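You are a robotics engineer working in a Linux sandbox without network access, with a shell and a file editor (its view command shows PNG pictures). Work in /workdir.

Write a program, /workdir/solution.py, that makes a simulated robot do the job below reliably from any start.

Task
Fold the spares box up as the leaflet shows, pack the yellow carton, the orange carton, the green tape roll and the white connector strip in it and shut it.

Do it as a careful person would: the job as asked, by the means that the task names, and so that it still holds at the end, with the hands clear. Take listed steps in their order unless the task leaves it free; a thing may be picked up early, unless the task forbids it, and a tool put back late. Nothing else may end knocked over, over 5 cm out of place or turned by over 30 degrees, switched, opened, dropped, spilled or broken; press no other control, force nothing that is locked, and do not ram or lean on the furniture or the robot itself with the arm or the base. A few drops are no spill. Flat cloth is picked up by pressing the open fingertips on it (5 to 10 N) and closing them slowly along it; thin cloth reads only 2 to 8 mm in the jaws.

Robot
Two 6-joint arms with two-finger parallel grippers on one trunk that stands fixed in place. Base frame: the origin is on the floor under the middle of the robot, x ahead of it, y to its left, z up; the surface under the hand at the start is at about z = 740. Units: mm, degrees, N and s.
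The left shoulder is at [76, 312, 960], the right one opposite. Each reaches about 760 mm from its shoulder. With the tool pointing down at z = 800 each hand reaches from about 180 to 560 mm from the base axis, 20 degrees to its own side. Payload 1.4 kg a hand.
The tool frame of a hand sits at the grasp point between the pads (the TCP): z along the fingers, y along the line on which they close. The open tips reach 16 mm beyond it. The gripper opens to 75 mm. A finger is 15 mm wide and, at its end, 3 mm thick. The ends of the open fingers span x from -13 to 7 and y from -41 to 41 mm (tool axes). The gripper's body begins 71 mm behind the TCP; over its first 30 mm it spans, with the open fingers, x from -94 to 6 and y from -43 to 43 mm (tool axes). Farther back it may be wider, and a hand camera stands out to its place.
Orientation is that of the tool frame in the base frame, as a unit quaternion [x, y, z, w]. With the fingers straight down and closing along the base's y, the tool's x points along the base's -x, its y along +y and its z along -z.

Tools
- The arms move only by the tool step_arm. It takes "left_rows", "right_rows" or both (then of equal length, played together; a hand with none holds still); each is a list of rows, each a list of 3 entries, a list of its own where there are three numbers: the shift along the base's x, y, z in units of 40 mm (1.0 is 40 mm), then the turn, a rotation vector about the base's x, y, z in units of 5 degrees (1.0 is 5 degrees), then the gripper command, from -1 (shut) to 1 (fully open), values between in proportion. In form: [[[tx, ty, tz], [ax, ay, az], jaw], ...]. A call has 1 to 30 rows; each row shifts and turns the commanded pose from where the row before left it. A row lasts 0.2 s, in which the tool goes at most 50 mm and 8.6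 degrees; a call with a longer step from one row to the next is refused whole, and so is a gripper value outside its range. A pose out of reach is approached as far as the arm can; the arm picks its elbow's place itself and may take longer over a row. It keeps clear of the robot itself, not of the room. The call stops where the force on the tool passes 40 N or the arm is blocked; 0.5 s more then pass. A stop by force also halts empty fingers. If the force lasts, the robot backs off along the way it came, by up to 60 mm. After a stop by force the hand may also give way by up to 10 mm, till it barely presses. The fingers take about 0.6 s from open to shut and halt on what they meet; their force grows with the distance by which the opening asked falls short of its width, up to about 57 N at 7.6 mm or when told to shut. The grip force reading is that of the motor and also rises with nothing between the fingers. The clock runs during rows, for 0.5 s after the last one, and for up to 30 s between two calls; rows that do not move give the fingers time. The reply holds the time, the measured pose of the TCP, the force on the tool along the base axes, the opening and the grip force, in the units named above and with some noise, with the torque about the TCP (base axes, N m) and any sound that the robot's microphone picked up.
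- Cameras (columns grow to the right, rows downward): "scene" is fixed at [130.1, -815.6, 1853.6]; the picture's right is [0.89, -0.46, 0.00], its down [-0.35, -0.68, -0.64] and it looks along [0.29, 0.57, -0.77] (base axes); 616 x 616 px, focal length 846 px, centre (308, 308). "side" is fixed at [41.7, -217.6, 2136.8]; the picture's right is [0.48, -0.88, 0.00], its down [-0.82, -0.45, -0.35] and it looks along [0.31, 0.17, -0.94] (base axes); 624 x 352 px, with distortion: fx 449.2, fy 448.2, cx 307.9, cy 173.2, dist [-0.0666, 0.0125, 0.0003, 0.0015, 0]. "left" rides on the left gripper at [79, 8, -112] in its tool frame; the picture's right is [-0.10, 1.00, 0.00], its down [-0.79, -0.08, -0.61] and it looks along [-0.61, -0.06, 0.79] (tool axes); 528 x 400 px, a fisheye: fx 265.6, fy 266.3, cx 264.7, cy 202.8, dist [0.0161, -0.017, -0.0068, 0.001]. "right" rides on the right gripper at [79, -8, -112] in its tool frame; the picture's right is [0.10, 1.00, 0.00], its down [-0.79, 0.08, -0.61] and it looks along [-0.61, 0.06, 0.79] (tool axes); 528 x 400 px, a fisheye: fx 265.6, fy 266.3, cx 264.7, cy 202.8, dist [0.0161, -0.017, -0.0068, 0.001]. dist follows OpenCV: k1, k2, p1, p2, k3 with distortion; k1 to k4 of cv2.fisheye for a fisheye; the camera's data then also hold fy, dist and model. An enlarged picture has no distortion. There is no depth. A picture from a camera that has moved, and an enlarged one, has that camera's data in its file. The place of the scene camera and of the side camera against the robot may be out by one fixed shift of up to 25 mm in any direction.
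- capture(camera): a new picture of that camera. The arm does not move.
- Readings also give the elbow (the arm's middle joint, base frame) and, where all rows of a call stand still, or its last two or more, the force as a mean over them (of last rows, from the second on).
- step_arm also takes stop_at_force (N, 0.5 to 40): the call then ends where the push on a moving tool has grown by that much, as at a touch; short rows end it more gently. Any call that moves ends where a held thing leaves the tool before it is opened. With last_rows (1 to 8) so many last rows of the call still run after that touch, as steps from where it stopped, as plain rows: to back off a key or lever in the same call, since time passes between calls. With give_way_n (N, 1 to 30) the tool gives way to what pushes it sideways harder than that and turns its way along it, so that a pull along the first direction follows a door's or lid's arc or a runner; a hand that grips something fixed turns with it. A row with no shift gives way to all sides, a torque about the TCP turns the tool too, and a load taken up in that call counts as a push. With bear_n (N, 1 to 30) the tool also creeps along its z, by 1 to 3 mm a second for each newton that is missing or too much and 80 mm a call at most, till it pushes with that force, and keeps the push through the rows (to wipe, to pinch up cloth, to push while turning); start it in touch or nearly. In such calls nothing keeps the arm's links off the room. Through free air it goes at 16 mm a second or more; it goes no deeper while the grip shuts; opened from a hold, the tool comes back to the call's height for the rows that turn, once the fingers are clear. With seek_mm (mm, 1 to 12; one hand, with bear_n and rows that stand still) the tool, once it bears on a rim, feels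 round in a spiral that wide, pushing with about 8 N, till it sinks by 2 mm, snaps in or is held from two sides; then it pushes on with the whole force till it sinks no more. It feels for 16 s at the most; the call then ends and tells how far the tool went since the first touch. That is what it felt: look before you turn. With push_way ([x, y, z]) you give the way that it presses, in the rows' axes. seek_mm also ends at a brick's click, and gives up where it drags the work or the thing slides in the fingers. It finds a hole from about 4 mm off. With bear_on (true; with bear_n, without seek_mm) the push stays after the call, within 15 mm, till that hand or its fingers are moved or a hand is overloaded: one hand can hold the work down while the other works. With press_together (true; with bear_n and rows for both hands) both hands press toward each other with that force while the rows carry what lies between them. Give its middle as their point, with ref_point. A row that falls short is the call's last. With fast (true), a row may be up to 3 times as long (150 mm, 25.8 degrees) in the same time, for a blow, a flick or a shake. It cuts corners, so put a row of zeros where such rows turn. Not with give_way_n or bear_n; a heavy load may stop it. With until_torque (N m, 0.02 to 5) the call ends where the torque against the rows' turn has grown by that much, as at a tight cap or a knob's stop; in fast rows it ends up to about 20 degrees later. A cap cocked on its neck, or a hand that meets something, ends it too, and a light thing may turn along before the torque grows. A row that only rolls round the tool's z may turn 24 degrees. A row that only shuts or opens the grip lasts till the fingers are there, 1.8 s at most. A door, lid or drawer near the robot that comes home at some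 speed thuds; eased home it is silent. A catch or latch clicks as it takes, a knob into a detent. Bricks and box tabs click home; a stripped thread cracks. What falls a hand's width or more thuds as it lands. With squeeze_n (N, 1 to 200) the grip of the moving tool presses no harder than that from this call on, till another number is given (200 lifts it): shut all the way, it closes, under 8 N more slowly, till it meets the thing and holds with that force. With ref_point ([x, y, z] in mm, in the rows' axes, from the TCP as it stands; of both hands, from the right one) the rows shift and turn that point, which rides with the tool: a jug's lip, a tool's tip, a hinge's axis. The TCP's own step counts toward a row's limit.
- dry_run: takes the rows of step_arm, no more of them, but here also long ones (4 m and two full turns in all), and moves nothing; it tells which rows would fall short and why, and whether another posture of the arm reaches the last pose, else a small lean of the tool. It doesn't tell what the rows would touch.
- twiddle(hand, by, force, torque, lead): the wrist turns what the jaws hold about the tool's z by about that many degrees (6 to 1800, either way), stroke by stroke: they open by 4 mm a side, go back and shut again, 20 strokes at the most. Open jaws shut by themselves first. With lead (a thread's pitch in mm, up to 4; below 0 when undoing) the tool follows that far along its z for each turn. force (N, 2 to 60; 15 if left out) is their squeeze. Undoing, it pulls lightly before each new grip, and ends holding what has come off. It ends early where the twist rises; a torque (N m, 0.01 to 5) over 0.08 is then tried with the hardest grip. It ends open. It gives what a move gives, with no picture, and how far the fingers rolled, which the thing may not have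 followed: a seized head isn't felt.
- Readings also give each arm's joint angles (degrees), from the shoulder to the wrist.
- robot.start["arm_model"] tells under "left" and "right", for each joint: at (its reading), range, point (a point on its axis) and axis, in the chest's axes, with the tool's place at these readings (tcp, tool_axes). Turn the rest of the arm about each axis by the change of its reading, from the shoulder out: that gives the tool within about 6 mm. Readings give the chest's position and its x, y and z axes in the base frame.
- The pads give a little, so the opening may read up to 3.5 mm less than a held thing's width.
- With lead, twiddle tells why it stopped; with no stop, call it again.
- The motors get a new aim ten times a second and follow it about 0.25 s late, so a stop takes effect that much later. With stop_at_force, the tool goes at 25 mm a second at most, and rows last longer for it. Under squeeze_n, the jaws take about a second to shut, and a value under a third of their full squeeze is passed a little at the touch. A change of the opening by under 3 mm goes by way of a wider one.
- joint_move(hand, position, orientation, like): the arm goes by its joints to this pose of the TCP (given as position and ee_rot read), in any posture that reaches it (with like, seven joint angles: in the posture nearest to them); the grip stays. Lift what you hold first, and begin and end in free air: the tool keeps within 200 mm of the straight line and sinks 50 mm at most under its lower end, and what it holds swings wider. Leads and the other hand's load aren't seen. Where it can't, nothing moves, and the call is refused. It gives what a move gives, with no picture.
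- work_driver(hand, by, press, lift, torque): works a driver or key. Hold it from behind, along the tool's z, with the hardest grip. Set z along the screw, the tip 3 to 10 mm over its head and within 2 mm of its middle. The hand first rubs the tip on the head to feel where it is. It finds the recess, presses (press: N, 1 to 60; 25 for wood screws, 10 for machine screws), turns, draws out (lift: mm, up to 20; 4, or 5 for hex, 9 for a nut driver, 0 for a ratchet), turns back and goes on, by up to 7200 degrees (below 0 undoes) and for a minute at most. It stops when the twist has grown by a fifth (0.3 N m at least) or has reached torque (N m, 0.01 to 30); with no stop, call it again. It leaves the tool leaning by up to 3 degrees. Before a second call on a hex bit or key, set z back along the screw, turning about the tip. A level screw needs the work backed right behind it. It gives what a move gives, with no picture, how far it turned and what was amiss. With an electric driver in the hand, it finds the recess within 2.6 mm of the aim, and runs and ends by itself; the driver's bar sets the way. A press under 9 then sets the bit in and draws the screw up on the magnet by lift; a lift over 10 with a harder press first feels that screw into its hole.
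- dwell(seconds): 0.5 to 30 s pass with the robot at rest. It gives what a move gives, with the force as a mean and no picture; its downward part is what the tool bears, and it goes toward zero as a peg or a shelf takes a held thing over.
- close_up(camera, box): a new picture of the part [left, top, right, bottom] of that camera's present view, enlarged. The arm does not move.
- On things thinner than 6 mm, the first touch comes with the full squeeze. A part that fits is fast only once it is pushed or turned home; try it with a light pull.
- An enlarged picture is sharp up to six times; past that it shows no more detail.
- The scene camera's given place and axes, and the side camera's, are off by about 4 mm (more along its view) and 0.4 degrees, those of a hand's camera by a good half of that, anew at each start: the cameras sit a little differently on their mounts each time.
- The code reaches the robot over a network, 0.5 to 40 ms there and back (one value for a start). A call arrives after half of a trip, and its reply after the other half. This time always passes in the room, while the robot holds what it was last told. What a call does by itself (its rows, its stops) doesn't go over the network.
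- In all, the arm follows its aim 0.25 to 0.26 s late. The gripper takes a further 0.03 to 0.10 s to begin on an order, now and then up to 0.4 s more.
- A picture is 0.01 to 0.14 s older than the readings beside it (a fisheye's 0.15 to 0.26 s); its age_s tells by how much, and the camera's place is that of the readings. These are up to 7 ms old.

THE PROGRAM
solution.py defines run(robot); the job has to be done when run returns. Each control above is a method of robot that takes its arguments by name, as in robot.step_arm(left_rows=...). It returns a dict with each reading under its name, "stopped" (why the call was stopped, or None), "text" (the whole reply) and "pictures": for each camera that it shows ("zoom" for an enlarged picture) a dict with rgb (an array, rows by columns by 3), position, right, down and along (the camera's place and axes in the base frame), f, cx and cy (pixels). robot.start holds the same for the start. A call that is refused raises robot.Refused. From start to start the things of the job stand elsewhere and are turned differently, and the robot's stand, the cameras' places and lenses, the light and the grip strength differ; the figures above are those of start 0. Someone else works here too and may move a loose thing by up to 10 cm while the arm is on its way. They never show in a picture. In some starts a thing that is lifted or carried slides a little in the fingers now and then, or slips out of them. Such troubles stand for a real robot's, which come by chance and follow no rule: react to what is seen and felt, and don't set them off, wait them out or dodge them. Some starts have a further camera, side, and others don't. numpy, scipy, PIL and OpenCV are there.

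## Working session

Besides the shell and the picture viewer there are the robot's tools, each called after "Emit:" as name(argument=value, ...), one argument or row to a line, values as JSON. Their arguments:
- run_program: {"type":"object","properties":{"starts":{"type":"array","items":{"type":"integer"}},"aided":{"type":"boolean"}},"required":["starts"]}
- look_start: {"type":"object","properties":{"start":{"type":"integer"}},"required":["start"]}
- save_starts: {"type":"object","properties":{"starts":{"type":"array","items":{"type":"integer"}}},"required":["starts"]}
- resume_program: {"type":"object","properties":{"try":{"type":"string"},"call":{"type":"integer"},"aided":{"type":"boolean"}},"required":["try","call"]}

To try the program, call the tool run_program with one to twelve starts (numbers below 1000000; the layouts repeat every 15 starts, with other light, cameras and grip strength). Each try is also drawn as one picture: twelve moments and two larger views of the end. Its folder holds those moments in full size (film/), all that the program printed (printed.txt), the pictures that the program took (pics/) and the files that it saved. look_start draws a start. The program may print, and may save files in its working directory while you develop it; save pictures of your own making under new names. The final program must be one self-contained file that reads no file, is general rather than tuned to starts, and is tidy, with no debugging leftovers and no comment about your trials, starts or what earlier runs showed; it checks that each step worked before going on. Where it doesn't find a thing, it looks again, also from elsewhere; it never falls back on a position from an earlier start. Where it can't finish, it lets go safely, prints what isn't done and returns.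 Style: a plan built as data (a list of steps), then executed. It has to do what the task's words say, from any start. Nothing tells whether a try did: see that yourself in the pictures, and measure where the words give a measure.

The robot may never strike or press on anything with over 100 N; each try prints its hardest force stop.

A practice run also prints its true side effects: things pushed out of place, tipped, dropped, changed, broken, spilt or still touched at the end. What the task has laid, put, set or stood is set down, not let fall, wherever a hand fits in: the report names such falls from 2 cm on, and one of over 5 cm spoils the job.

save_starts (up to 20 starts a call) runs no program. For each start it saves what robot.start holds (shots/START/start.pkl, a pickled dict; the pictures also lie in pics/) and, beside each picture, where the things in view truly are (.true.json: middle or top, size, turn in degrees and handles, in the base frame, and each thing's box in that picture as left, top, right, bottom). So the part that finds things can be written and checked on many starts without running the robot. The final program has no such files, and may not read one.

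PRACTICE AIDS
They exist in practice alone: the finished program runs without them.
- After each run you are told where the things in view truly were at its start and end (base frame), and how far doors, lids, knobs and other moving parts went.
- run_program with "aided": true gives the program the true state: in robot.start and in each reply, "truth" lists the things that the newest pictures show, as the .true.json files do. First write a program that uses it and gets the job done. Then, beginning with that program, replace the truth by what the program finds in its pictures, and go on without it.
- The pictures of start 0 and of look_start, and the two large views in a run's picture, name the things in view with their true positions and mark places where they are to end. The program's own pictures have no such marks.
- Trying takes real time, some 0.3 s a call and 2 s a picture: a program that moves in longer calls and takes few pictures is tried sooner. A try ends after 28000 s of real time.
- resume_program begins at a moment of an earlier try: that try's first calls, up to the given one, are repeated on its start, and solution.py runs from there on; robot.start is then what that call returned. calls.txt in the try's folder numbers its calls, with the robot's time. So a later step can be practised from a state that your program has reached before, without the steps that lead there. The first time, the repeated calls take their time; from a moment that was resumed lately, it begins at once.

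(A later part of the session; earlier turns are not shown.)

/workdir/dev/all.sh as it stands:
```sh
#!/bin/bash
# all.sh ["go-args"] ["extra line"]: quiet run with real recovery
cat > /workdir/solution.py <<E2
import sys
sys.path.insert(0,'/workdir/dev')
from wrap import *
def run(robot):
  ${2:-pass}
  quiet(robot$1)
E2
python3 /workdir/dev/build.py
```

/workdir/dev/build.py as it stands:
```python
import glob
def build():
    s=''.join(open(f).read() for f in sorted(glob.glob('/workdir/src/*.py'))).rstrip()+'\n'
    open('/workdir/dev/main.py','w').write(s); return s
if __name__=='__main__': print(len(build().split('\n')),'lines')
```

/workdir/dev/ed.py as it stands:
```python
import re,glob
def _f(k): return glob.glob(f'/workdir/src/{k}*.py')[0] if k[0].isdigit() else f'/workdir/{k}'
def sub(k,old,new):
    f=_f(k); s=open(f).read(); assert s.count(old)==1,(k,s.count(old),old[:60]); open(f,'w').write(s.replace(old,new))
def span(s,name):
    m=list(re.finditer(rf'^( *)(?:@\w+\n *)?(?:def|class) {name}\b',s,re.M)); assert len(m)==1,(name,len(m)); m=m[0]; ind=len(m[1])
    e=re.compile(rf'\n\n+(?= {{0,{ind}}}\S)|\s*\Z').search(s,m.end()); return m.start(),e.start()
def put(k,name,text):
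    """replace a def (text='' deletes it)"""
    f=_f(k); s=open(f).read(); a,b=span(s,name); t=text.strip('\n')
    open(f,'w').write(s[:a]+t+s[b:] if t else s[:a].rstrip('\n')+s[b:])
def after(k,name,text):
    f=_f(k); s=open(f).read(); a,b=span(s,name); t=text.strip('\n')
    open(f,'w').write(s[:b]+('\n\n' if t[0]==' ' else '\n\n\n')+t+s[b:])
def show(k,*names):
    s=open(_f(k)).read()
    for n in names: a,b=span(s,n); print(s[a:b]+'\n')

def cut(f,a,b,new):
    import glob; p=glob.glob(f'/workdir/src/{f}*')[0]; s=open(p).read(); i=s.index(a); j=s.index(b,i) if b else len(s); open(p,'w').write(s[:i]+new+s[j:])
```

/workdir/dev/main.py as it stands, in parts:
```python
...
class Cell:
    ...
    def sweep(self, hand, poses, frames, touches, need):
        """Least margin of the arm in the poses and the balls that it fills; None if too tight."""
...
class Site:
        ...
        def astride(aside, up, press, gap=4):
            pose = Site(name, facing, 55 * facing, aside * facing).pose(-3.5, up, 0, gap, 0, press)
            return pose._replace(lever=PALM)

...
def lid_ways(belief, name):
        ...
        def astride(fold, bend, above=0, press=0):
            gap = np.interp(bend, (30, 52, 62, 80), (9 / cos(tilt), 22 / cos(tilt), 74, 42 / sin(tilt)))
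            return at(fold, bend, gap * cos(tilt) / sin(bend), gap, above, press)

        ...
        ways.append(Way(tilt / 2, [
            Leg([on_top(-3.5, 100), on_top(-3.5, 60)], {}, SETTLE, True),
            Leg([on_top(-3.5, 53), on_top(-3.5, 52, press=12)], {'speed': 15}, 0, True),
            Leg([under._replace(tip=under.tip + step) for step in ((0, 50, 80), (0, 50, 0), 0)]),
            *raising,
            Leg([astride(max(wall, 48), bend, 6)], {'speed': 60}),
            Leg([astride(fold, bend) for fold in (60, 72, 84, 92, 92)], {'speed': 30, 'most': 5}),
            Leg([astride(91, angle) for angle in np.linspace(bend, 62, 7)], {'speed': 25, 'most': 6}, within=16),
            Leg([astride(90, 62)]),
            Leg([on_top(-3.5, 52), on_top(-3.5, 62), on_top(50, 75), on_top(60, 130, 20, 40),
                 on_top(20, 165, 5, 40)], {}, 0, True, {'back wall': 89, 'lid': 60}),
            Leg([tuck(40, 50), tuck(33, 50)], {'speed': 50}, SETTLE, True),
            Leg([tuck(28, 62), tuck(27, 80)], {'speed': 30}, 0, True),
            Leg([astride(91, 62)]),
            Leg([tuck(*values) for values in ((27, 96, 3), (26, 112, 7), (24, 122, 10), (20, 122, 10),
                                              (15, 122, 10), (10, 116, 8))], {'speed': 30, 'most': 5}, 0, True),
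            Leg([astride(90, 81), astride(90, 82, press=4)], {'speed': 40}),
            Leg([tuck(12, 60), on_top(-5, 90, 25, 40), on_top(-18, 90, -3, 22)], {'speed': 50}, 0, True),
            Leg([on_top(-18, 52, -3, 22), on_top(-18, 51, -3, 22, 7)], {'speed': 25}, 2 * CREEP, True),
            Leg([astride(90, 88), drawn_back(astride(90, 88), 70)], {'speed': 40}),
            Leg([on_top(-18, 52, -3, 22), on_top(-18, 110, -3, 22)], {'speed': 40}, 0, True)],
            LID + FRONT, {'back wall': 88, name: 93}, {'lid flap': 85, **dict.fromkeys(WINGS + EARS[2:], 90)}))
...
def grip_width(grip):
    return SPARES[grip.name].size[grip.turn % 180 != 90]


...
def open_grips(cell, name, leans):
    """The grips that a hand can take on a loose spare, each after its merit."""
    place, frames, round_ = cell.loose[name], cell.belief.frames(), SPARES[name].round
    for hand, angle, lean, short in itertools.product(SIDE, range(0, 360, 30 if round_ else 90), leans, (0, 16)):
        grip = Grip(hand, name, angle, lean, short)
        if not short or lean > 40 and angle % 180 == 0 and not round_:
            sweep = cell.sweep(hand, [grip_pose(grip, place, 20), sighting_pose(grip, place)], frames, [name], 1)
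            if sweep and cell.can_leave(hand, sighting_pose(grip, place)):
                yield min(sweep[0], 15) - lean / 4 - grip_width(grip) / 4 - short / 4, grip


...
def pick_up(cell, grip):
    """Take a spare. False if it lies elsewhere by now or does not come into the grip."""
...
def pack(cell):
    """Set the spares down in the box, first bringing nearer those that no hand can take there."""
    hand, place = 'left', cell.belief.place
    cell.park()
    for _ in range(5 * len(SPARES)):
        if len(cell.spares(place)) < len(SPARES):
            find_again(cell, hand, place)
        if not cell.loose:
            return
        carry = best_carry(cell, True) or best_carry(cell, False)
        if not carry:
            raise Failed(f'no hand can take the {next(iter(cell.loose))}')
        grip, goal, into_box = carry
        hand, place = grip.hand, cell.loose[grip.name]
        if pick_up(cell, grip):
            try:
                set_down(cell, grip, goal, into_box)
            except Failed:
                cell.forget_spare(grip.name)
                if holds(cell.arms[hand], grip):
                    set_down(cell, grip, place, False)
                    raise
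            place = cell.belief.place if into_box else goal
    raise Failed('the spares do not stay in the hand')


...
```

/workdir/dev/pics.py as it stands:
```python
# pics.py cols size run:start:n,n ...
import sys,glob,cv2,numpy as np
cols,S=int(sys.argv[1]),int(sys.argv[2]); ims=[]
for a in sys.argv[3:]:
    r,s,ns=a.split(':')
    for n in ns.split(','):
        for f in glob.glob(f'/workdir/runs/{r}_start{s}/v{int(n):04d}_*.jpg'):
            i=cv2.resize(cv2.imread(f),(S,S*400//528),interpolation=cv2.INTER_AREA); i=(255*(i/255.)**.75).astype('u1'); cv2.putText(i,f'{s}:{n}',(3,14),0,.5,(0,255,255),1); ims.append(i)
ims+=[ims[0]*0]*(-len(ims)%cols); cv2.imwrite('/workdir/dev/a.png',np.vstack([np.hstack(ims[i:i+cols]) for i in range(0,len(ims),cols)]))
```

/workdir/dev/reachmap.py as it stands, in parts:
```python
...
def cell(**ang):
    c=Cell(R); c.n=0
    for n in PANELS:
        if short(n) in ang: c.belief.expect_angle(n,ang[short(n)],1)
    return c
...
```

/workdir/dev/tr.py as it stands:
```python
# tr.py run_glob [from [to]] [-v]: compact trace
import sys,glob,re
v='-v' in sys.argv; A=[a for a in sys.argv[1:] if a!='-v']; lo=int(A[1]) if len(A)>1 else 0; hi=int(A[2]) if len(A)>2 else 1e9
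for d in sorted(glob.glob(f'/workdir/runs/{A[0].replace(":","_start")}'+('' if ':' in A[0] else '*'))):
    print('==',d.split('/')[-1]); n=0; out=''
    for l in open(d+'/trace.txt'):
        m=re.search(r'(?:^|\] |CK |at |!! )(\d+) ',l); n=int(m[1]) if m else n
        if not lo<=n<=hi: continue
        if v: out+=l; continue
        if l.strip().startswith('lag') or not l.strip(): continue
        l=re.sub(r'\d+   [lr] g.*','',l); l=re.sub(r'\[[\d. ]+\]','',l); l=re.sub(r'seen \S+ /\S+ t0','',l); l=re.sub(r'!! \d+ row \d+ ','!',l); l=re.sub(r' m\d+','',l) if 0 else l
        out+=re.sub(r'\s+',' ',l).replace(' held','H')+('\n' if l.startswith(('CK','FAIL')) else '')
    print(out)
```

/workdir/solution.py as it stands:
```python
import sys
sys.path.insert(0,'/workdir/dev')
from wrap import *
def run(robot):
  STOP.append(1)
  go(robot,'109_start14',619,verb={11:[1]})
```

Emit:
resume_program(
  try="109_start14",
  call=619,
  aided=true,
)

```text
start 14: the program ran to its end; ended at 1655 s after 58 calls; force stops 0; side effects: none; picture: runs/112_start14/film.png
truly, at the start (base frame, mm): spares box middle [443.0, -263.0, 741.0], turned -14.0 degrees; yellow carton middle [357.0, 113.0, 749.0], turned 131.0 degrees; spares box inside top [443.0, -261.0, 743.0], turned -14.0 degrees; orange carton middle [723.0, 91.0, 749.0], turned -16.0 degrees; green tape roll middle [465.0, 114.0, 749.0], turned 155.0 degrees; white connector strip middle [542.0, 188.0, 748.0], turned -163.0 degrees; brass thumb nut middle [355.0, 515.0, 747.0], turned -90.0 degrees; spares box left side middle [335.0, -236.0, 741.0], turned to 0.0 degrees (shut 90.0, open 0.0); rusty burr middle [355.0, 425.0, 755.0], turned -90.0 degrees; ring burr middle [355.0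, 590.0, 752.0], turned -90.0 degrees; coffee grinder middle [495.0, 515.0, 808.0], turned -90.0 degrees; spares box left back ear middle [361.0, -134.0, 741.0], turned to 0.0 degrees (shut 90.0, open 0.0); spares box back wall middle [468.0, -160.0, 741.0], turned to -0.0 degrees (shut 90.0, open 0.0); spares box left front ear middle [309.0, -341.0, 741.0], turned to -0.0 degrees (shut 90.0, open 0.0); spares box front wall middle [417.0, -366.0, 741.0], turned to -0.0 degrees (shut 90.0, open 0.0); new burr middle [400.0, 355.0, 755.0], turned -90.0 degrees
truly, at the end (base frame, mm): spares box middle [378.0, -139.0, 741.0], turned 13.0 degrees; yellow carton middle [362.0, -175.0, 752.0], turned -169.0 degrees; spares box inside top [377.0, -137.0, 743.0], turned 13.0 degrees; green tape roll middle [432.0, -149.0, 752.0], turned 115.0 degrees; white connector strip middle [322.0, -100.0, 751.0], turned -170.0 degrees; spares box left front ear middle [339.0, -228.0, 766.0], turned to 89.6 degrees (shut 90.0, open 0.0); spares box wall top middle [395.0, -215.0, 790.0], turned to 80.5 degrees (shut 90.0, open 0.0); rusty burr middle [355.0, 425.0, 755.0], turned -90.0 degrees; new burr middle [400.0, 355.0, 755.0], turned -90.0 degrees; spares box front wall middle [396.0, -218.0, 766.0], turned to 89.5 degrees (shut 90.0, open 0.0); spares box lid flap middle [393.0, -207.0, 771.0], turned to 87.4 degrees (shut 90.0, open 0.0); spares box inner wall middle [394.0, -212.0, 767.0], turned to 98.6 degrees (shut 90.0, open 0.0); spares box left lid wing middle [307.0, -151.0, 775.0], turned to 124.4 degrees (shut 90.0, open 0.0); spares box left side middle [293.0, -159.0, 766.0], turned to 89.4 degrees (shut 90.0, open 0.0); spares box lid middle [376.0, -132.0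, 790.0], turned to 92.2 degrees (shut 90.0, open 0.0); brass thumb nut middle [355.0, 515.0, 747.0], turned -90.0 degrees
truly, parts that move: spares box left side turns from 90 (shut) to 0 (open) degrees: 0 at the start, 0 to 89.4 on the way, 89.4 at the end; spares box left back ear turns from 90 (shut) to 0 (open) degrees: 0 at the start, 0 to 94.2 on the way, 89.4 at the end; spares box back wall turns from 90 (shut) to 0 (open) degrees: -0 at the start, -0 to 90.8 on the way, 87.5 at the end; spares box left front ear turns from 90 (shut) to 0 (open) degrees: -0 at the start, -0 to 90 on the way, 89.6 at the end; spares box front wall turns from 90 (shut) to 0 (open) degrees: -0 at the start, -0 to 90.5 on the way, 89.5 at the end; spares box lid flap turns from 90 (shut) to 0 (open) degrees: 59.3 at the start, 58.4 to 118.3 on the way, 87.4 at the end; spares box left lid wing turns from 90 (shut) to 0 (open) degrees: 103.4 at the start, 102.3 to 131.1 on the way, 124.4 at the end; spares box lid turns from 90 (shut) to 0 (open) degrees: 11.8 at the start, 11.7 to 92.2 on the way, 92.2 at the end
[l bw m27] 673   l g0/46N(-1,-2,-4) l12 lf59 | g0/41N(-2,0,-2) l12 lf59 | g0/40N(-4,4,-4) bw39 l22 | g0/41N(0,1,-1)F0,-3,0 bw91 l26 | g15/0N(-5,3,-4) bw46 l14 | g15/0N(-2,3,-2)F1,-4,-1 bw90 l26 | g74/0N(1,0,6)F0,-6,-1 bw91 l52 lf58 | g74/1N(1,-1,5) bw90 l52 lf58 | g40/0N(0,3,-3) bw90 l52 lf58 | g41/0N(-2,-5,-1) bw90 l65 lf61 | g74/0N(-1,1,0) bw90 l65 lf66 | g40/1N(0,2,0)F1,4,0 bw86 l84 lf117 | g52/2N(-4,4,-2) bw86 l84 lf118 | g21/0N(-1,1,-4) bw86 l83 lf92 | g22/1N(-4,-4,-5) bw90 l92 lf88 | g52/0N(-4,1,-1) bw90 l92 lf88 | g22/0N(0,-4,-4) bw88 l92 lf87
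676 seen 380,-140,12 /378,-139,13 t0 bw=84/88 l=95/92 lf=85/87 [77.5 77.9]
CK 676 step 11
CK 677 step 12
```

```bash
cd /workdir/dev && python3 - <<'EOF'
from ed import *
sub('70',"(9 / cos(tilt), 22 / cos(tilt), 74, 42 / sin(tilt))","(13 / cos(tilt), 26 / cos(tilt), 74, 42 / sin(tilt))")
sub('70',"gap * cos(tilt) / sin(bend), gap, above, press","(gap * cos(tilt) - 4) / sin(bend), gap, above, press")
sub('70',"Leg([astride(90, 62)]),","Leg([astride(90, 62, press=1.5)]),")
sub('70',"Leg([astride(91, 62)]),","Leg([astride(94, 62)]),")
sub('75',"                yield min(sweep[0], 15) - lean / 4 - grip_width(grip) / 4 - short / 4, grip","                yield min(sweep[0], 15) - (lean + grip_width(grip) + short) / 4 - 5 * cell.letdowns[grip], grip")
sub('80',"        if pick_up(cell, grip):\n","        cell.letdowns[grip] += 1\n        if pick_up(cell, grip):\n")
EOF
./all.sh
```

```text
2020 lines
```

Emit:
run_program(
  starts=[1,3,6,7,8,9,11,12],
  aided=true,
)

```text
start 1: the program ran to its end; ended at 125 s after 52 calls; force stops 0; side effects: none; picture: runs/113_start1/film.png
truly, at the start (base frame, mm): spares box middle [448.0, -332.0, 741.0], turned 18.0 degrees; yellow carton middle [675.0, 52.0, 749.0], turned -114.0 degrees; spares box inside top [448.0, -330.0, 743.0], turned 18.0 degrees; orange carton middle [428.0, 148.0, 749.0], turned -177.0 degrees; green tape roll middle [299.0, 195.0, 749.0], turned 113.0 degrees; white connector strip middle [532.0, -15.0, 748.0], turned 72.0 degrees; spares box back wall middle [416.0, -231.0, 741.0], turned to -0.0 degrees (shut 90.0, open 0.0); spares box left back ear middle [311.0, -265.0, 741.0], turned to 0.0 degrees (shut 90.0, open 0.0); spares box lid middle [385.0, -135.0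, 741.0], turned to 0.0 degrees (shut 90.0, open 0.0); spares box left lid wing middle [289.0, -163.0, 741.0], turned to 0.0 degrees (shut 90.0, open 0.0); brass thumb nut middle [305.0, 415.0, 747.0], turned -90.0 degrees; ring burr middle [305.0, 490.0, 752.0], turned -90.0 degrees; coffee grinder middle [445.0, 415.0, 808.0], turned -90.0 degrees; rusty burr middle [305.0, 325.0, 755.0], turned -90.0 degrees; spares box right back ear middle [521.0, -198.0, 741.0], turned to 0.0 degrees (shut 90.0, open 0.0); spares box left side middle [343.0, -366.0, 741.0], turned to 0.0 degrees (shut 90.0, open 0.0)
truly, at the end (base frame, mm): spares box middle [448.0, -329.0, 741.0], turned 16.0 degrees; yellow carton middle [675.0, 52.0, 749.0], turned -114.0 degrees; spares box inside top [447.0, -328.0, 743.0], turned 16.0 degrees; orange carton middle [428.0, 148.0, 749.0], turned -177.0 degrees; green tape roll middle [299.0, 195.0, 749.0], turned 113.0 degrees; white connector strip middle [532.0, -15.0, 748.0], turned 72.0 degrees; rusty burr middle [305.0, 325.0, 755.0], turned -90.0 degrees; spares box left side middle [342.0, -360.0, 742.0], turned to 0.0 degrees (shut 90.0, open 0.0); brass thumb nut middle [305.0, 415.0, 747.0], turned -90.0 degrees; new burr middle [350.0, 255.0, 755.0], turned -90.0 degrees; spares box left back ear middle [312.0, -259.0, 742.0], turned to 0.2 degrees (shut 90.0, open 0.0); coffee grinder middle [445.0, 415.0, 808.0], turned -90.0 degrees; ring burr middle [305.0, 490.0, 752.0], turned -90.0 degrees; spares box left front ear middle [372.0, -463.0, 742.0], turned to 0.1 degrees (shut 90.0, open 0.0); spares box back wall middle [418.0, -228.0, 741.0], turned to 0.0 degrees (shut 90.0, open 0.0); spares box left lid wing middle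 [293.0, -156.0, 741.0], turned to -0.0 degrees (shut 90.0, open 0.0)
truly, parts that move: spares box back wall turns from 90 (shut) to 0 (open) degrees: -0 at the start, -0 to 0.2 on the way, 0 at the end; spares box left back ear turns from 90 (shut) to 0 (open) degrees: 0 at the start, 0 to 0.2 on the way, 0.2 at the end; spares box lid turns from 90 (shut) to 0 (open) degrees: 0 at the start, -0.2 to 0 on the way, -0 at the end; spares box left lid wing turns from 90 (shut) to 0 (open) degrees: 0 at the start, 0 to 0 on the way, -0 at the end; spares box right back ear turns from 90 (shut) to 0 (open) degrees: 0 at the start, 0 to 0.4 on the way, 0.4 at the end; spares box left side turns from 90 (shut) to 0 (open) degrees: 0 at the start, 0 to 0 on the way, 0 at the end; spares box left front ear turns from 90 (shut) to 0 (open) degrees: -0 at the start, -0 to 0.1 on the way, 0.1 at the end; spares box front wall turns from 90 (shut) to 0 (open) degrees: -0 at the start, -0 to 0.4 on the way, 0.2 at the end
['CK 26 step 0']
FAILED at 40 the right side is not to be seen
FAILED at 44 the right side is not to be seen
FAILED at 48 the right side is not to be seen
UNDONE 1 the right side is not to be seen

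start 3: the program ran to its end; ended at 1592 s after 669 calls; force stops 1, the hardest at 40 N; side effects: none; picture: runs/113_start3/film.png
truly, at the start (base frame, mm): spares box middle [499.0, -97.0, 741.0], turned 148.0 degrees; yellow carton middle [412.0, 240.0, 749.0], turned 50.0 degrees; spares box inside top [499.0, -98.0, 743.0], turned 148.0 degrees; orange carton middle [530.0, 209.0, 749.0], turned 5.0 degrees; green tape roll middle [404.0, 168.0, 749.0], turned -93.0 degrees; white connector strip middle [597.0, 140.0, 748.0], turned 124.0 degrees; spares box right back ear middle [350.0, -128.0, 741.0], turned to 0.0 degrees (shut 90.0, open 0.0); spares box right side middle [405.0, -39.0, 741.0], turned to 0.0 degrees (shut 90.0, open 0.0); spares box right lid wing middle [304.0, -222.0, 741.0], turned to 0.0 degrees (shut 90.0, open 0.0); spares box right front ear middle [462.0, 53.0, 741.0], turned to -0.0 degrees (shut 90.0, open 0.0); spares box back wall middle [444.0, -187.0, 741.0], turned to -0.0 degrees (shut 90.0, open 0.0); spares box lid middle [391.0, -272.0, 741.0], turned to 0.0 degrees (shut 90.0, open 0.0); new burr middle [400.0, 405.0, 755.0], turned -90.0 degrees; spares box front wall middle [555.0, -6.0, 741.0], turned to -0.0 degrees (shut 90.0, open 0.0); spares box wall top middle [569.0, 17.0, 741.0], turned to -0.0 degrees (shut 90.0, open 0.0); spares box inner wall middle [583.0, 40.0, 741.0], turned to 0.0 degrees (shut 90.0, open 0.0)
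truly, at the end (base frame, mm): spares box middle [435.0, -7.0, 741.0], turned 177.0 degrees; yellow carton middle [402.0, -44.0, 752.0], turned -2.0 degrees; orange carton middle [399.0, 30.0, 752.0], turned -2.0 degrees; green tape roll middle [467.0, -51.0, 752.0], turned -161.0 degrees; white connector strip middle [462.0, 31.0, 751.0], turned 176.0 degrees; new burr middle [400.0, 405.0, 755.0], turned -90.0 degrees; rusty burr middle [355.0, 475.0, 755.0], turned -90.0 degrees; brass thumb nut middle [355.0, 565.0, 747.0], turned -90.0 degrees; scrap tray middle [540.0, 400.0, 751.0], turned -90.0 degrees; spares box right back ear middle [371.0, -83.0, 766.0], turned to 89.4 degrees (shut 90.0, open 0.0); coffee grinder middle [495.0, 565.0, 808.0], turned -90.0 degrees; spares box back wall middle [430.0, -90.0, 766.0], turned to 87.6 degrees (shut 90.0, open 0.0); spares box wall top middle [439.0, 71.0, 789.0], turned to 91.2 degrees (shut 90.0, open 0.0); spares box front wall middle [439.0, 74.0, 766.0], turned to 89.4 degrees (shut 90.0, open 0.0); spares box inner wall middle [439.0, 67.0, 766.0], turned to 87.9 degrees (shut 90.0, open 0.0); spares box lid flap middle [439.0, 63.0, 763.0], turned to 84.8 degrees (shut 90.0, open 0.0)
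truly, parts that move: spares box right back ear turns from 90 (shut) to 0 (open) degrees: 0 at the start, -11.4 to 140.4 on the way, 89.4 at the end; spares box right side turns from 90 (shut) to 0 (open) degrees: 0 at the start, 0 to 141.5 on the way, 89.7 at the end; spares box right lid wing turns from 90 (shut) to 0 (open) degrees: 0 at the start, 0 to 172 on the way, 102.3 at the end; spares box right front ear turns from 90 (shut) to 0 (open) degrees: -0 at the start, -11.1 to 140.3 on the way, 89.6 at the end; spares box back wall turns from 90 (shut) to 0 (open) degrees: -0 at the start, -1.3 to 90.6 on the way, 87.6 at the end; spares box lid turns from 90 (shut) to 0 (open) degrees: 0 at the start, -0.2 to 94.9 on the way, 94.9 at the end; spares box front wall turns from 90 (shut) to 0 (open) degrees: -0 at the start, -2 to 90.5 on the way, 89.4 at the end; spares box wall top turns from 90 (shut) to 0 (open) degrees: -0 at the start, -1.7 to 97.4 on the way, 91.2 at the end
['CK 669 step 12']

start 6: the program ran to its end; ended at 1902 s after 797 calls; force stops 1, the hardest at 40 N; side effects: none; picture: runs/113_start6/film.png
truly, at the start (base frame, mm): spares box middle [521.0, -153.0, 741.0], turned 33.0 degrees; yellow carton middle [566.0, 127.0, 749.0], turned -19.0 degrees; spares box inside top [520.0, -151.0, 743.0], turned 33.0 degrees; orange carton middle [399.0, 267.0, 749.0], turned -93.0 degrees; green tape roll middle [502.0, 213.0, 749.0], turned 167.0 degrees; white connector strip middle [630.0, 299.0, 748.0], turned -80.0 degrees; spares box left lid wing middle [322.0, -33.0, 741.0], turned to 0.0 degrees (shut 90.0, open 0.0); spares box left back ear middle [370.0, -125.0, 741.0], turned to 0.0 degrees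 (shut 90.0, open 0.0); spares box lid middle [408.0, 20.0, 741.0], turned to -0.0 degrees (shut 90.0, open 0.0); spares box lid flap middle [355.0, 100.0, 741.0], turned to 0.0 degrees (shut 90.0, open 0.0); spares box back wall middle [463.0, -64.0, 741.0], turned to -0.0 degrees (shut 90.0, open 0.0); new burr middle [450.0, 455.0, 755.0], turned -90.0 degrees; spares box right lid wing middle [490.0, 78.0, 741.0], turned to 0.0 degrees (shut 90.0, open 0.0); spares box left side middle [428.0, -213.0, 741.0], turned to 0.0 degrees (shut 90.0, open 0.0); rusty burr middle [405.0, 525.0, 755.0], turned -90.0 degrees; scrap tray middle [590.0, 450.0, 751.0], turned -90.0 degrees
truly, at the end (base frame, mm): spares box middle [469.0, -161.0, 741.0], turned -9.0 degrees; yellow carton middle [508.0, -125.0, 752.0], turned 174.0 degrees; spares box inside top [469.0, -159.0, 743.0], turned -9.0 degrees; orange carton middle [512.0, -187.0, 752.0], turned 83.0 degrees; green tape roll middle [441.0, -113.0, 752.0], turned 164.0 degrees; white connector strip middle [445.0, -183.0, 751.0], turned 178.0 degrees; spares box left front ear middle [400.0, -230.0, 766.0], turned to 89.6 degrees (shut 90.0, open 0.0); spares box wall top middle [457.0, -239.0, 790.0], turned to 89.1 degrees (shut 90.0, open 0.0); spares box front wall middle [457.0, -242.0, 766.0], turned to 89.4 degrees (shut 90.0, open 0.0); spares box inner wall middle [458.0, -235.0, 766.0], turned to 90.1 degrees (shut 90.0, open 0.0); new burr middle [450.0, 455.0, 755.0], turned -90.0 degrees; spares box left side middle [383.0, -148.0, 766.0], turned to 89.1 degrees (shut 90.0, open 0.0); rusty burr middle [405.0, 525.0, 755.0], turned -90.0 degrees; spares box right front ear middle [514.0, -247.0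, 766.0], turned to 89.6 degrees (shut 90.0, open 0.0); spares box lid flap middle [504.0, 70.0, 875.0], turned to 58.7 degrees (shut 90.0, open 0.0); spares box left back ear middle [422.0, -71.0, 766.0], turned to 82.8 degrees (shut 90.0, open 0.0)
truly, parts that move: spares box left lid wing turns from 90 (shut) to 0 (open) degrees: 0 at the start, 0 to 143.6 on the way, 82.6 at the end; spares box left back ear turns from 90 (shut) to 0 (open) degrees: 0 at the start, -10.5 to 139.4 on the way, 82.8 at the end; spares box lid turns from 90 (shut) to 0 (open) degrees: -0 at the start, -0.3 to 92.8 on the way, 34.2 at the end; spares box lid flap turns from 90 (shut) to 0 (open) degrees: 0 at the start, 0 to 101.1 on the way, 58.7 at the end; spares box back wall turns from 90 (shut) to 0 (open) degrees: -0 at the start, -2.1 to 39 on the way, 8.1 at the end; spares box right lid wing turns from 90 (shut) to 0 (open) degrees: 0 at the start, 0 to 144.5 on the way, 77.4 at the end; spares box left side turns from 90 (shut) to 0 (open) degrees: 0 at the start, 0 to 141.1 on the way, 89.1 at the end; spares box right back ear turns from 90 (shut) to 0 (open) degrees: 0 at the start, -15.7 to 128.9 on the way, 76.3 at the end
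['CK 653 step 10']
FAILED at 542 no hand can take the yellow carton
FAILED at 695 the card does not give way
FAILED at 738 the card does not give way
FAILED at 793 the box does not come within reach
UNDONE 11 the box does not come within reach

start 7: the program ran to its end; ended at 1719 s after 724 calls; force stops 0; side effects: none; picture: runs/113_start7/film.png
truly, at the start (base frame, mm): spares box middle [487.0, -249.0, 741.0], turned -20.0 degrees; yellow carton middle [536.0, 178.0, 749.0], turned 167.0 degrees; spares box inside top [488.0, -248.0, 743.0], turned -20.0 degrees; orange carton middle [496.0, 292.0, 749.0], turned -88.0 degrees; green tape roll middle [340.0, 126.0, 749.0], turned 28.0 degrees; white connector strip middle [610.0, 120.0, 748.0], turned 164.0 degrees; spares box left back ear middle [420.0, -112.0, 741.0], turned to 0.0 degrees (shut 90.0, open 0.0); spares box left side middle [384.0, -211.0, 741.0], turned to 0.0 degrees (shut 90.0, open 0.0); spares box left lid wing middle [466.0, -18.0, 741.0], turned to 0.0 degrees (shut 90.0, open 0.0); new burr middle [450.0, 355.0, 755.0], turned -90.0 degrees; spares box left front ear middle [346.0, -312.0, 741.0], turned to -0.0 degrees (shut 90.0, open 0.0); spares box back wall middle [524.0, -150.0, 741.0], turned to -0.0 degrees (shut 90.0, open 0.0); spares box lid middle [559.0, -56.0, 741.0], turned to 0.0 degrees (shut 90.0, open 0.0); spares box lid flap middle [593.0, 34.0, 741.0], turned to 0.0 degrees (shut 90.0, open 0.0); rusty burr middle [405.0, 425.0, 755.0], turned -90.0 degrees; spares box front wall middle [451.0, -349.0, 741.0], turned to -0.0 degrees (shut 90.0, open 0.0)
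truly, at the end (base frame, mm): spares box middle [419.0, -81.0, 741.0], turned 13.0 degrees; yellow carton middle [433.0, -35.0, 752.0], turned 13.0 degrees; spares box inside top [419.0, -80.0, 743.0], turned 13.0 degrees; orange carton middle [372.0, -68.0, 752.0], turned 103.0 degrees; green tape roll middle [392.0, -122.0, 752.0], turned 159.0 degrees; white connector strip middle [453.0, -107.0, 751.0], turned 15.0 degrees; rusty burr middle [405.0, 425.0, 755.0], turned -90.0 degrees; new burr middle [450.0, 355.0, 755.0], turned -90.0 degrees; spares box left front ear middle [380.0, -170.0, 766.0], turned to 89.6 degrees (shut 90.0, open 0.0); spares box wall top middle [436.0, -158.0, 790.0], turned to 89.0 degrees (shut 90.0, open 0.0); brass thumb nut middle [405.0, 515.0, 747.0], turned -90.0 degrees; spares box front wall middle [437.0, -161.0, 766.0], turned to 89.4 degrees (shut 90.0, open 0.0); spares box inner wall middle [436.0, -154.0, 766.0], turned to 90.1 degrees (shut 90.0, open 0.0); spares box lid flap middle [435.0, -150.0, 764.0], turned to 85.2 degrees (shut 90.0, open 0.0); spares box left side middle [335.0, -100.0, 766.0], turned to 89.6 degrees (shut 90.0, open 0.0); spares box left lid wing middle [342.0, -94.0, 769.0], turned to 101.1 degrees (shut 90.0, open 0.0)
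truly, parts that move: spares box left back ear turns from 90 (shut) to 0 (open) degrees: 0 at the start, -7.8 to 141.1 on the way, 89.4 at the end; spares box left side turns from 90 (shut) to 0 (open) degrees: 0 at the start, 0 to 139.8 on the way, 89.6 at the end; spares box left lid wing turns from 90 (shut) to 0 (open) degrees: 0 at the start, 0 to 172 on the way, 101.1 at the end; spares box left front ear turns from 90 (shut) to 0 (open) degrees: -0 at the start, -7.6 to 140.9 on the way, 89.6 at the end; spares box back wall turns from 90 (shut) to 0 (open) degrees: -0 at the start, -4 to 90.5 on the way, 87.5 at the end; spares box lid turns from 90 (shut) to 0 (open) degrees: 0 at the start, -0.6 to 94.5 on the way, 94.5 at the end; spares box lid flap turns from 90 (shut) to 0 (open) degrees: 0 at the start, 0 to 104.2 on the way, 85.2 at the end; spares box front wall turns from 90 (shut) to 0 (open) degrees: -0 at the start, -0.4 to 90.6 on the way, 89.4 at the end
['CK 724 step 12']

start 8: the program ran to its end; ended at 1162 s after 490 calls; force stops 0; side effects: none; picture: runs/113_start8/film.png
truly, at the start (base frame, mm): spares box middle [449.0, -314.0, 741.0], turned -15.0 degrees; yellow carton middle [283.0, 121.0, 749.0], turned -126.0 degrees; spares box inside top [449.0, -312.0, 743.0], turned -15.0 degrees; orange carton middle [642.0, 174.0, 749.0], turned -139.0 degrees; green tape roll middle [619.0, 99.0, 749.0], turned -11.0 degrees; white connector strip middle [515.0, 103.0, 748.0], turned 79.0 degrees; coffee grinder middle [445.0, 465.0, 808.0], turned -90.0 degrees; ring burr middle [305.0, 540.0, 752.0], turned -90.0 degrees; brass thumb nut middle [305.0, 465.0, 747.0], turned -90.0 degrees; rusty burr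 middle [305.0, 375.0, 755.0], turned -90.0 degrees; hopper lid middle [420.0, 625.0, 754.0], turned -90.0 degrees; new burr middle [350.0, 305.0, 755.0], turned -90.0 degrees; bean hopper middle [545.0, 615.0, 775.0], turned -90.0 degrees; spares box left back ear middle [369.0, -184.0, 741.0], turned to 0.0 degrees (shut 90.0, open 0.0); spares box left side middle [341.0, -286.0, 741.0], turned to 0.0 degrees (shut 90.0, open 0.0); scrap tray middle [490.0, 300.0, 751.0], turned -90.0 degrees
truly, at the end (base frame, mm): spares box middle [425.0, -323.0, 741.0], turned 3.0 degrees; yellow carton middle [283.0, 121.0, 749.0], turned -126.0 degrees; spares box inside top [425.0, -322.0, 743.0], turned 3.0 degrees; orange carton middle [642.0, 174.0, 749.0], turned -139.0 degrees; green tape roll middle [619.0, 99.0, 749.0], turned -11.0 degrees; white connector strip middle [515.0, 103.0, 748.0], turned 79.0 degrees; rusty burr middle [305.0, 375.0, 755.0], turned -90.0 degrees; spares box left side middle [338.0, -327.0, 766.0], turned to 89.2 degrees (shut 90.0, open 0.0); new burr middle [350.0, 305.0, 755.0], turned -90.0 degrees; spares box left front ear middle [371.0, -404.0, 766.0], turned to 89.6 degrees (shut 90.0, open 0.0); spares box wall top middle [428.0, -402.0, 790.0], turned to 89.1 degrees (shut 90.0, open 0.0); spares box left back ear middle [361.0, -244.0, 766.0], turned to 82.2 degrees (shut 90.0, open 0.0); brass thumb nut middle [305.0, 465.0, 747.0], turned -90.0 degrees; spares box inner wall middle [428.0, -398.0, 766.0], turned to 90.0 degrees (shut 90.0, open 0.0); spares box front wall middle [428.0, -405.0, 766.0], turned to 89.4 degrees (shut 90.0, open 0.0); coffee grinder middle [445.0, 465.0, 808.0], turned -90.0 degrees
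truly, parts that move: spares box left back ear turns from 90 (shut) to 0 (open) degrees: 0 at the start, -15.6 to 139.9 on the way, 82.2 at the end; spares box left side turns from 90 (shut) to 0 (open) degrees: 0 at the start, 0 to 143.3 on the way, 89.2 at the end; spares box left lid wing turns from 90 (shut) to 0 (open) degrees: 0 at the start, 0 to 172 on the way, 103 at the end; spares box back wall turns from 90 (shut) to 0 (open) degrees: -0 at the start, -4.3 to 5.8 on the way, -0 at the end; spares box left front ear turns from 90 (shut) to 0 (open) degrees: -0 at the start, -15 to 139.8 on the way, 89.6 at the end; spares box front wall turns from 90 (shut) to 0 (open) degrees: -0 at the start, -0.2 to 90.6 on the way, 89.4 at the end; spares box wall top turns from 90 (shut) to 0 (open) degrees: -0 at the start, -1.5 to 90.6 on the way, 89.1 at the end; spares box inner wall turns from 90 (shut) to 0 (open) degrees: 0 at the start, -0.1 to 111.6 on the way, 90 at the end
['CK 305 step 6']
FAILED at 389 the left hand met too much force
FAILED at 414 the left hand met too much force
FAILED at 485 the right hand met too much force
UNDONE 7 the right hand met too much force

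start 9: the program ran to its end; ended at 125 s after 52 calls; force stops 0; side effects: none; picture: runs/113_start9/film.png
truly, at the start (base frame, mm): spares box middle [418.0, -276.0, 741.0], turned -22.0 degrees; yellow carton middle [521.0, 165.0, 749.0], turned -141.0 degrees; spares box inside top [418.0, -274.0, 743.0], turned -22.0 degrees; orange carton middle [353.0, 222.0, 749.0], turned -65.0 degrees; green tape roll middle [304.0, -20.0, 749.0], turned 19.0 degrees; white connector strip middle [407.0, 74.0, 748.0], turned -154.0 degrees; coffee grinder middle [445.0, 465.0, 808.0], turned -90.0 degrees; brass thumb nut middle [305.0, 465.0, 747.0], turned -90.0 degrees; ring burr middle [305.0, 540.0, 752.0], turned -90.0 degrees; rusty burr middle [305.0, 375.0, 755.0], turned -90.0 degrees; hopper lid middle [420.0, 625.0, 754.0], turned -90.0 degrees; new burr middle [350.0, 305.0, 755.0], turned -90.0 degrees; spares box left back ear middle [354.0, -137.0, 741.0], turned to 0.0 degrees (shut 90.0, open 0.0); spares box left side middle [315.0, -235.0, 741.0], turned to 0.0 degrees (shut 90.0, open 0.0); bean hopper middle [545.0, 615.0, 775.0], turned -90.0 degrees; scrap tray middle [490.0, 300.0, 751.0], turned -90.0 degrees
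truly, at the end (base frame, mm): spares box middle [415.0, -273.0, 742.0], turned -22.0 degrees; yellow carton middle [521.0, 165.0, 749.0], turned -141.0 degrees; spares box inside top [416.0, -272.0, 743.0], turned -22.0 degrees; orange carton middle [353.0, 222.0, 749.0], turned -65.0 degrees; green tape roll middle [304.0, -20.0, 749.0], turned 19.0 degrees; white connector strip middle [407.0, 74.0, 748.0], turned -154.0 degrees; rusty burr middle [305.0, 375.0, 755.0], turned -90.0 degrees; new burr middle [350.0, 305.0, 755.0], turned -90.0 degrees; spares box left front ear middle [272.0, -332.0, 742.0], turned to 0.0 degrees (shut 90.0, open 0.0); spares box front wall middle [375.0, -371.0, 742.0], turned to 0.3 degrees (shut 90.0, open 0.0); spares box wall top middle [365.0, -397.0, 742.0], turned to -0.0 degrees (shut 90.0, open 0.0); spares box inner wall middle [355.0, -422.0, 742.0], turned to -0.0 degrees (shut 90.0, open 0.0); spares box left side middle [312.0, -232.0, 742.0], turned to 0.0 degrees (shut 90.0, open 0.0); brass thumb nut middle [305.0, 465.0, 747.0], turned -90.0 degrees; coffee grinder middle [445.0, 465.0, 808.0], turned -90.0 degrees; scrap tray middle [490.0, 300.0, 751.0], turned -90.0 degrees
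truly, parts that move: spares box left back ear turns from 90 (shut) to 0 (open) degrees: 0 at the start, 0 to 0.1 on the way, 0.1 at the end; spares box left side turns from 90 (shut) to 0 (open) degrees: 0 at the start, 0 to 0 on the way, 0 at the end; spares box left lid wing turns from 90 (shut) to 0 (open) degrees: 0 at the start, 0 to 0 on the way, 0 at the end; spares box back wall turns from 90 (shut) to 0 (open) degrees: -0 at the start, -0 to -0 on the way, -0 at the end; spares box left front ear turns from 90 (shut) to 0 (open) degrees: -0 at the start, -0 to -0 on the way, 0 at the end; spares box front wall turns from 90 (shut) to 0 (open) degrees: -0 at the start, -0 to 0.5 on the way, 0.3 at the end; spares box wall top turns from 90 (shut) to 0 (open) degrees: -0 at the start, -0 to -0 on the way, -0 at the end; spares box inner wall turns from 90 (shut) to 0 (open) degrees: 0 at the start, 0 to 0 on the way, -0 at the end
['CK 26 step 0']
FAILED at 40 the right side is not to be seen
FAILED at 44 the right side is not to be seen
FAILED at 48 the right side is not to be seen
UNDONE 1 the right side is not to be seen

start 11: the program ran to its end; ended at 128 s after 53 calls; force stops 0; side effects: none; picture: runs/113_start11/film.png
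truly, at the start (base frame, mm): spares box middle [438.0, -382.0, 741.0], turned -20.0 degrees; yellow carton middle [374.0, 71.0, 749.0], turned -5.0 degrees; spares box inside top [438.0, -381.0, 743.0], turned -20.0 degrees; orange carton middle [445.0, -9.0, 749.0], turned 34.0 degrees; green tape roll middle [524.0, 92.0, 749.0], turned -65.0 degrees; white connector strip middle [615.0, 41.0, 748.0], turned -178.0 degrees; new burr middle [350.0, 255.0, 755.0], turned -90.0 degrees; spares box left back ear middle [370.0, -246.0, 741.0], turned to 0.0 degrees (shut 90.0, open 0.0); spares box left side middle [334.0, -345.0, 741.0], turned to 0.0 degrees (shut 90.0, open 0.0); spares box left lid wing middle [414.0, -151.0, 741.0], turned to 0.0 degrees (shut 90.0, open 0.0); spares box back wall middle [474.0, -283.0, 741.0], turned to -0.0 degrees (shut 90.0, open 0.0); scrap tray middle [490.0, 250.0, 751.0], turned -90.0 degrees; rusty burr middle [305.0, 325.0, 755.0], turned -90.0 degrees; spares box left front ear middle [297.0, -446.0, 741.0], turned to -0.0 degrees (shut 90.0, open 0.0); spares box lid middle [508.0, -188.0, 741.0], turned to 0.0 degrees (shut 90.0, open 0.0); spares box lid flap middle [540.0, -98.0, 741.0], turned to 0.0 degrees (shut 90.0, open 0.0)
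truly, at the end (base frame, mm): spares box middle [435.0, -384.0, 742.0], turned -20.0 degrees; yellow carton middle [374.0, 71.0, 749.0], turned -5.0 degrees; spares box inside top [436.0, -382.0, 743.0], turned -20.0 degrees; orange carton middle [445.0, -9.0, 749.0], turned 34.0 degrees; green tape roll middle [524.0, 92.0, 749.0], turned -65.0 degrees; white connector strip middle [615.0, 41.0, 748.0], turned -178.0 degrees; rusty burr middle [305.0, 325.0, 755.0], turned -90.0 degrees; spares box left side middle [331.0, -347.0, 742.0], turned to 0.0 degrees (shut 90.0, open 0.0); brass thumb nut middle [305.0, 415.0, 747.0], turned -90.0 degrees; new burr middle [350.0, 255.0, 755.0], turned -90.0 degrees; coffee grinder middle [445.0, 415.0, 808.0], turned -90.0 degrees; spares box left front ear middle [295.0, -448.0, 742.0], turned to 0.1 degrees (shut 90.0, open 0.0); spares box left back ear middle [366.0, -248.0, 742.0], turned to 0.0 degrees (shut 90.0, open 0.0); ring burr middle [305.0, 490.0, 752.0], turned -90.0 degrees; spares box front wall middle [400.0, -484.0, 742.0], turned to 0.1 degrees (shut 90.0, open 0.0); spares box back wall middle [471.0, -284.0, 742.0], turned to -0.0 degrees (shut 90.0, open 0.0)
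truly, parts that move: spares box left back ear turns from 90 (shut) to 0 (open) degrees: 0 at the start, 0 to 0 on the way, 0 at the end; spares box left side turns from 90 (shut) to 0 (open) degrees: 0 at the start, 0 to 0 on the way, 0 at the end; spares box left lid wing turns from 90 (shut) to 0 (open) degrees: 0 at the start, 0 to 0 on the way, 0 at the end; spares box back wall turns from 90 (shut) to 0 (open) degrees: -0 at the start, -0 to -0 on the way, -0 at the end; spares box left front ear turns from 90 (shut) to 0 (open) degrees: -0 at the start, -0 to 0.1 on the way, 0.1 at the end; spares box lid turns from 90 (shut) to 0 (open) degrees: 0 at the start, 0 to 0 on the way, 0 at the end; spares box lid flap turns from 90 (shut) to 0 (open) degrees: 0 at the start, 0 to 0 on the way, 0 at the end; spares box front wall turns from 90 (shut) to 0 (open) degrees: -0 at the start, -0 to 0.1 on the way, 0.1 at the end
['CK 26 step 0']
FAILED at 41 the right side is not to be seen
FAILED at 45 the right side is not to be seen
FAILED at 49 the right side is not to be seen
UNDONE 1 the right side is not to be seen

start 12: the program ran to its end; ended at 1550 s after 635 calls; force stops 1, the hardest at 40 N; side effects: none; picture: runs/113_start12/film.png
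truly, at the start (base frame, mm): spares box middle [473.0, -160.0, 741.0], turned -16.0 degrees; yellow carton middle [353.0, 252.0, 749.0], turned 57.0 degrees; spares box inside top [474.0, -159.0, 743.0], turned -16.0 degrees; orange carton middle [607.0, 205.0, 749.0], turned -28.0 degrees; green tape roll middle [516.0, 237.0, 749.0], turned 76.0 degrees; white connector strip middle [432.0, 270.0, 748.0], turned 94.0 degrees; spares box left side middle [367.0, -129.0, 741.0], turned to 0.0 degrees (shut 90.0, open 0.0); spares box left back ear middle [397.0, -28.0, 741.0], turned to 0.0 degrees (shut 90.0, open 0.0); new burr middle [400.0, 405.0, 755.0], turned -90.0 degrees; spares box left front ear middle [337.0, -232.0, 741.0], turned to -0.0 degrees (shut 90.0, open 0.0); spares box left lid wing middle [436.0, 69.0, 741.0], turned to 0.0 degrees (shut 90.0, open 0.0); rusty burr middle [355.0, 475.0, 755.0], turned -90.0 degrees; spares box back wall middle [503.0, -59.0, 741.0], turned to -0.0 degrees (shut 90.0, open 0.0); scrap tray middle [540.0, 400.0, 751.0], turned -90.0 degrees; spares box front wall middle [444.0, -262.0, 741.0], turned to -0.0 degrees (shut 90.0, open 0.0); spares box lid middle [532.0, 38.0, 741.0], turned to 0.0 degrees (shut 90.0, open 0.0)
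truly, at the end (base frame, mm): spares box middle [396.0, -123.0, 741.0], turned -3.0 degrees; yellow carton middle [426.0, -161.0, 752.0], turned -3.0 degrees; spares box inside top [396.0, -121.0, 743.0], turned -3.0 degrees; orange carton middle [433.0, -78.0, 752.0], turned -1.0 degrees; green tape roll middle [358.0, -155.0, 752.0], turned 37.0 degrees; white connector strip middle [359.0, -83.0, 751.0], turned 0.0 degrees; new burr middle [400.0, 405.0, 755.0], turned -90.0 degrees; spares box wall top middle [391.0, -201.0, 790.0], turned to 88.2 degrees (shut 90.0, open 0.0); spares box left front ear middle [334.0, -198.0, 766.0], turned to 89.6 degrees (shut 90.0, open 0.0); rusty burr middle [355.0, 475.0, 755.0], turned -90.0 degrees; spares box front wall middle [391.0, -204.0, 766.0], turned to 89.4 degrees (shut 90.0, open 0.0); spares box inner wall middle [392.0, -197.0, 766.0], turned to 90.9 degrees (shut 90.0, open 0.0); spares box lid flap middle [392.0, -193.0, 765.0], turned to 85.4 degrees (shut 90.0, open 0.0); spares box right front ear middle [449.0, -204.0, 766.0], turned to 89.6 degrees (shut 90.0, open 0.0); spares box left side middle [310.0, -118.0, 766.0], turned to 89.5 degrees (shut 90.0, open 0.0); spares box left lid wing middle [318.0, -114.0, 769.0], turned to 99.8 degrees (shut 90.0, open 0.0)
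truly, parts that move: spares box left side turns from 90 (shut) to 0 (open) degrees: 0 at the start, 0 to 141.8 on the way, 89.5 at the end; spares box left back ear turns from 90 (shut) to 0 (open) degrees: 0 at the start, -12.1 to 140 on the way, 89.4 at the end; spares box left front ear turns from 90 (shut) to 0 (open) degrees: -0 at the start, -11.8 to 140 on the way, 89.6 at the end; spares box left lid wing turns from 90 (shut) to 0 (open) degrees: 0 at the start, 0 to 169 on the way, 99.8 at the end; spares box back wall turns from 90 (shut) to 0 (open) degrees: -0 at the start, -4.4 to 90.5 on the way, 87.5 at the end; spares box front wall turns from 90 (shut) to 0 (open) degrees: -0 at the start, -0.2 to 90.6 on the way, 89.4 at the end; spares box lid turns from 90 (shut) to 0 (open) degrees: 0 at the start, -1.3 to 94.3 on the way, 94.3 at the end; spares box inner wall turns from 90 (shut) to 0 (open) degrees: 0 at the start, -0.1 to 111.6 on the way, 90.9 at the end
['CK 635 step 12']
```

```bash
cd /workdir/dev; for s in 1 9 11; do python3 tr.py 113:$s 0 42 -v | cut -c1-250; done; python3 pics.py 4 350 113:1:38,39,40 113:9:38,39,40 113:11:39,40,41
```

```text
== 113_start1
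   NOFIT 21 [ 30.  357.8]
   NOFIT 19 [  9. 312.]
   NOFIT 23 [ 37.  323.4]
   NOFIT 11 [  5.  151.2]
   NOFIT 13 [ 41.  324.8]
   NOFIT 4 [0. 0.]
   NOFIT 7 [ 37.  155.2]
   NOFIT 4 [0. 0.]
   NOFIT 7 [ 23.5 114.5]
26 survey 449,-327,18 /448,-332,18 t0 l=0/? [ 23.5 114.5]
{'y': '664,63,67', 'o': '427,150,3', 'g': '297,202,100', 'w': '525,-7,74'}
CK 26 step 0
[r rs m163] 40   r g51/3N(-1,1,0) rs-0 | g35/0N(-12,2,-12) rs7 | g62/0N(2,0,3) rs7

FAILED at 40 the right side is not to be seen


== 113_start9
   NOFIT 25 [ 23.  149.6]
   NOFIT 23 [ 27.5 290.1]
   NOFIT 21 [ 54.  280.8]
   NOFIT 19 [ 32.  322.4]
   NOFIT 11 [ 44.  214.8]
   NOFIT 13 [ 35.  326.8]
   NOFIT 4 [0. 0.]
   NOFIT 7 [ 27.  196.8]
   NOFIT 4 [0. 0.]
26 survey 428,-272,-21 /418,-276,-22 t0 l=0/? [108.  142.2]
{'y': '526,168,39', 'o': '359,224,115', 'g': '311,-19,105', 'w': '411,73,27'}
CK 26 step 0
[r rs m163] 40   r g51/1N(1,-1,1) rs-0 | g35/0N(-13,-2,-13) rs2 | g62/0N(4,2,6) rs3

FAILED at 40 the right side is not to be seen


== 113_start11
   NOFIT 19 [ 11.  263.8]
   NOFIT 21 [ 35. 323.]
   NOFIT 25 [ 6.  99.8]
   NOFIT 23 [ 17.  236.6]
   NOFIT 11 [ 49.5 144.9]
   NOFIT 13 [ 63.  216.8]
   NOFIT 4 [0. 0.]
   NOFIT 7 [26.  93.4]
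   NOFIT 4 [0. 0.]
26 survey 436,-387,-20 /438,-382,-20 t0 l=0/? [71.  86.4]
{'y': '376,68,176', 'o': '447,-16,32', 'g': '524,84,182', 'w': '615,34,1'}
CK 26 step 0
[r rs m163] 41   r g51/1N(1,-1,2) rs0 | g35/0N(-10,-1,-10) rs7 | g63/0N(3,0,3) rs7

FAILED at 41 the right side is not to be seen

Traceback (most recent call last):
  File "/workdir/dev/pics.py", line 9, in <module>
    ims+=[ims[0]*0]*(-len(ims)%cols); cv2.imwrite('/workdir/dev/a.png',np.vstack([np.hstack(ims[i:i+cols]) for i in range(0,len(ims),cols)]))
          ~~~^^^
IndexError: list index out of range
```

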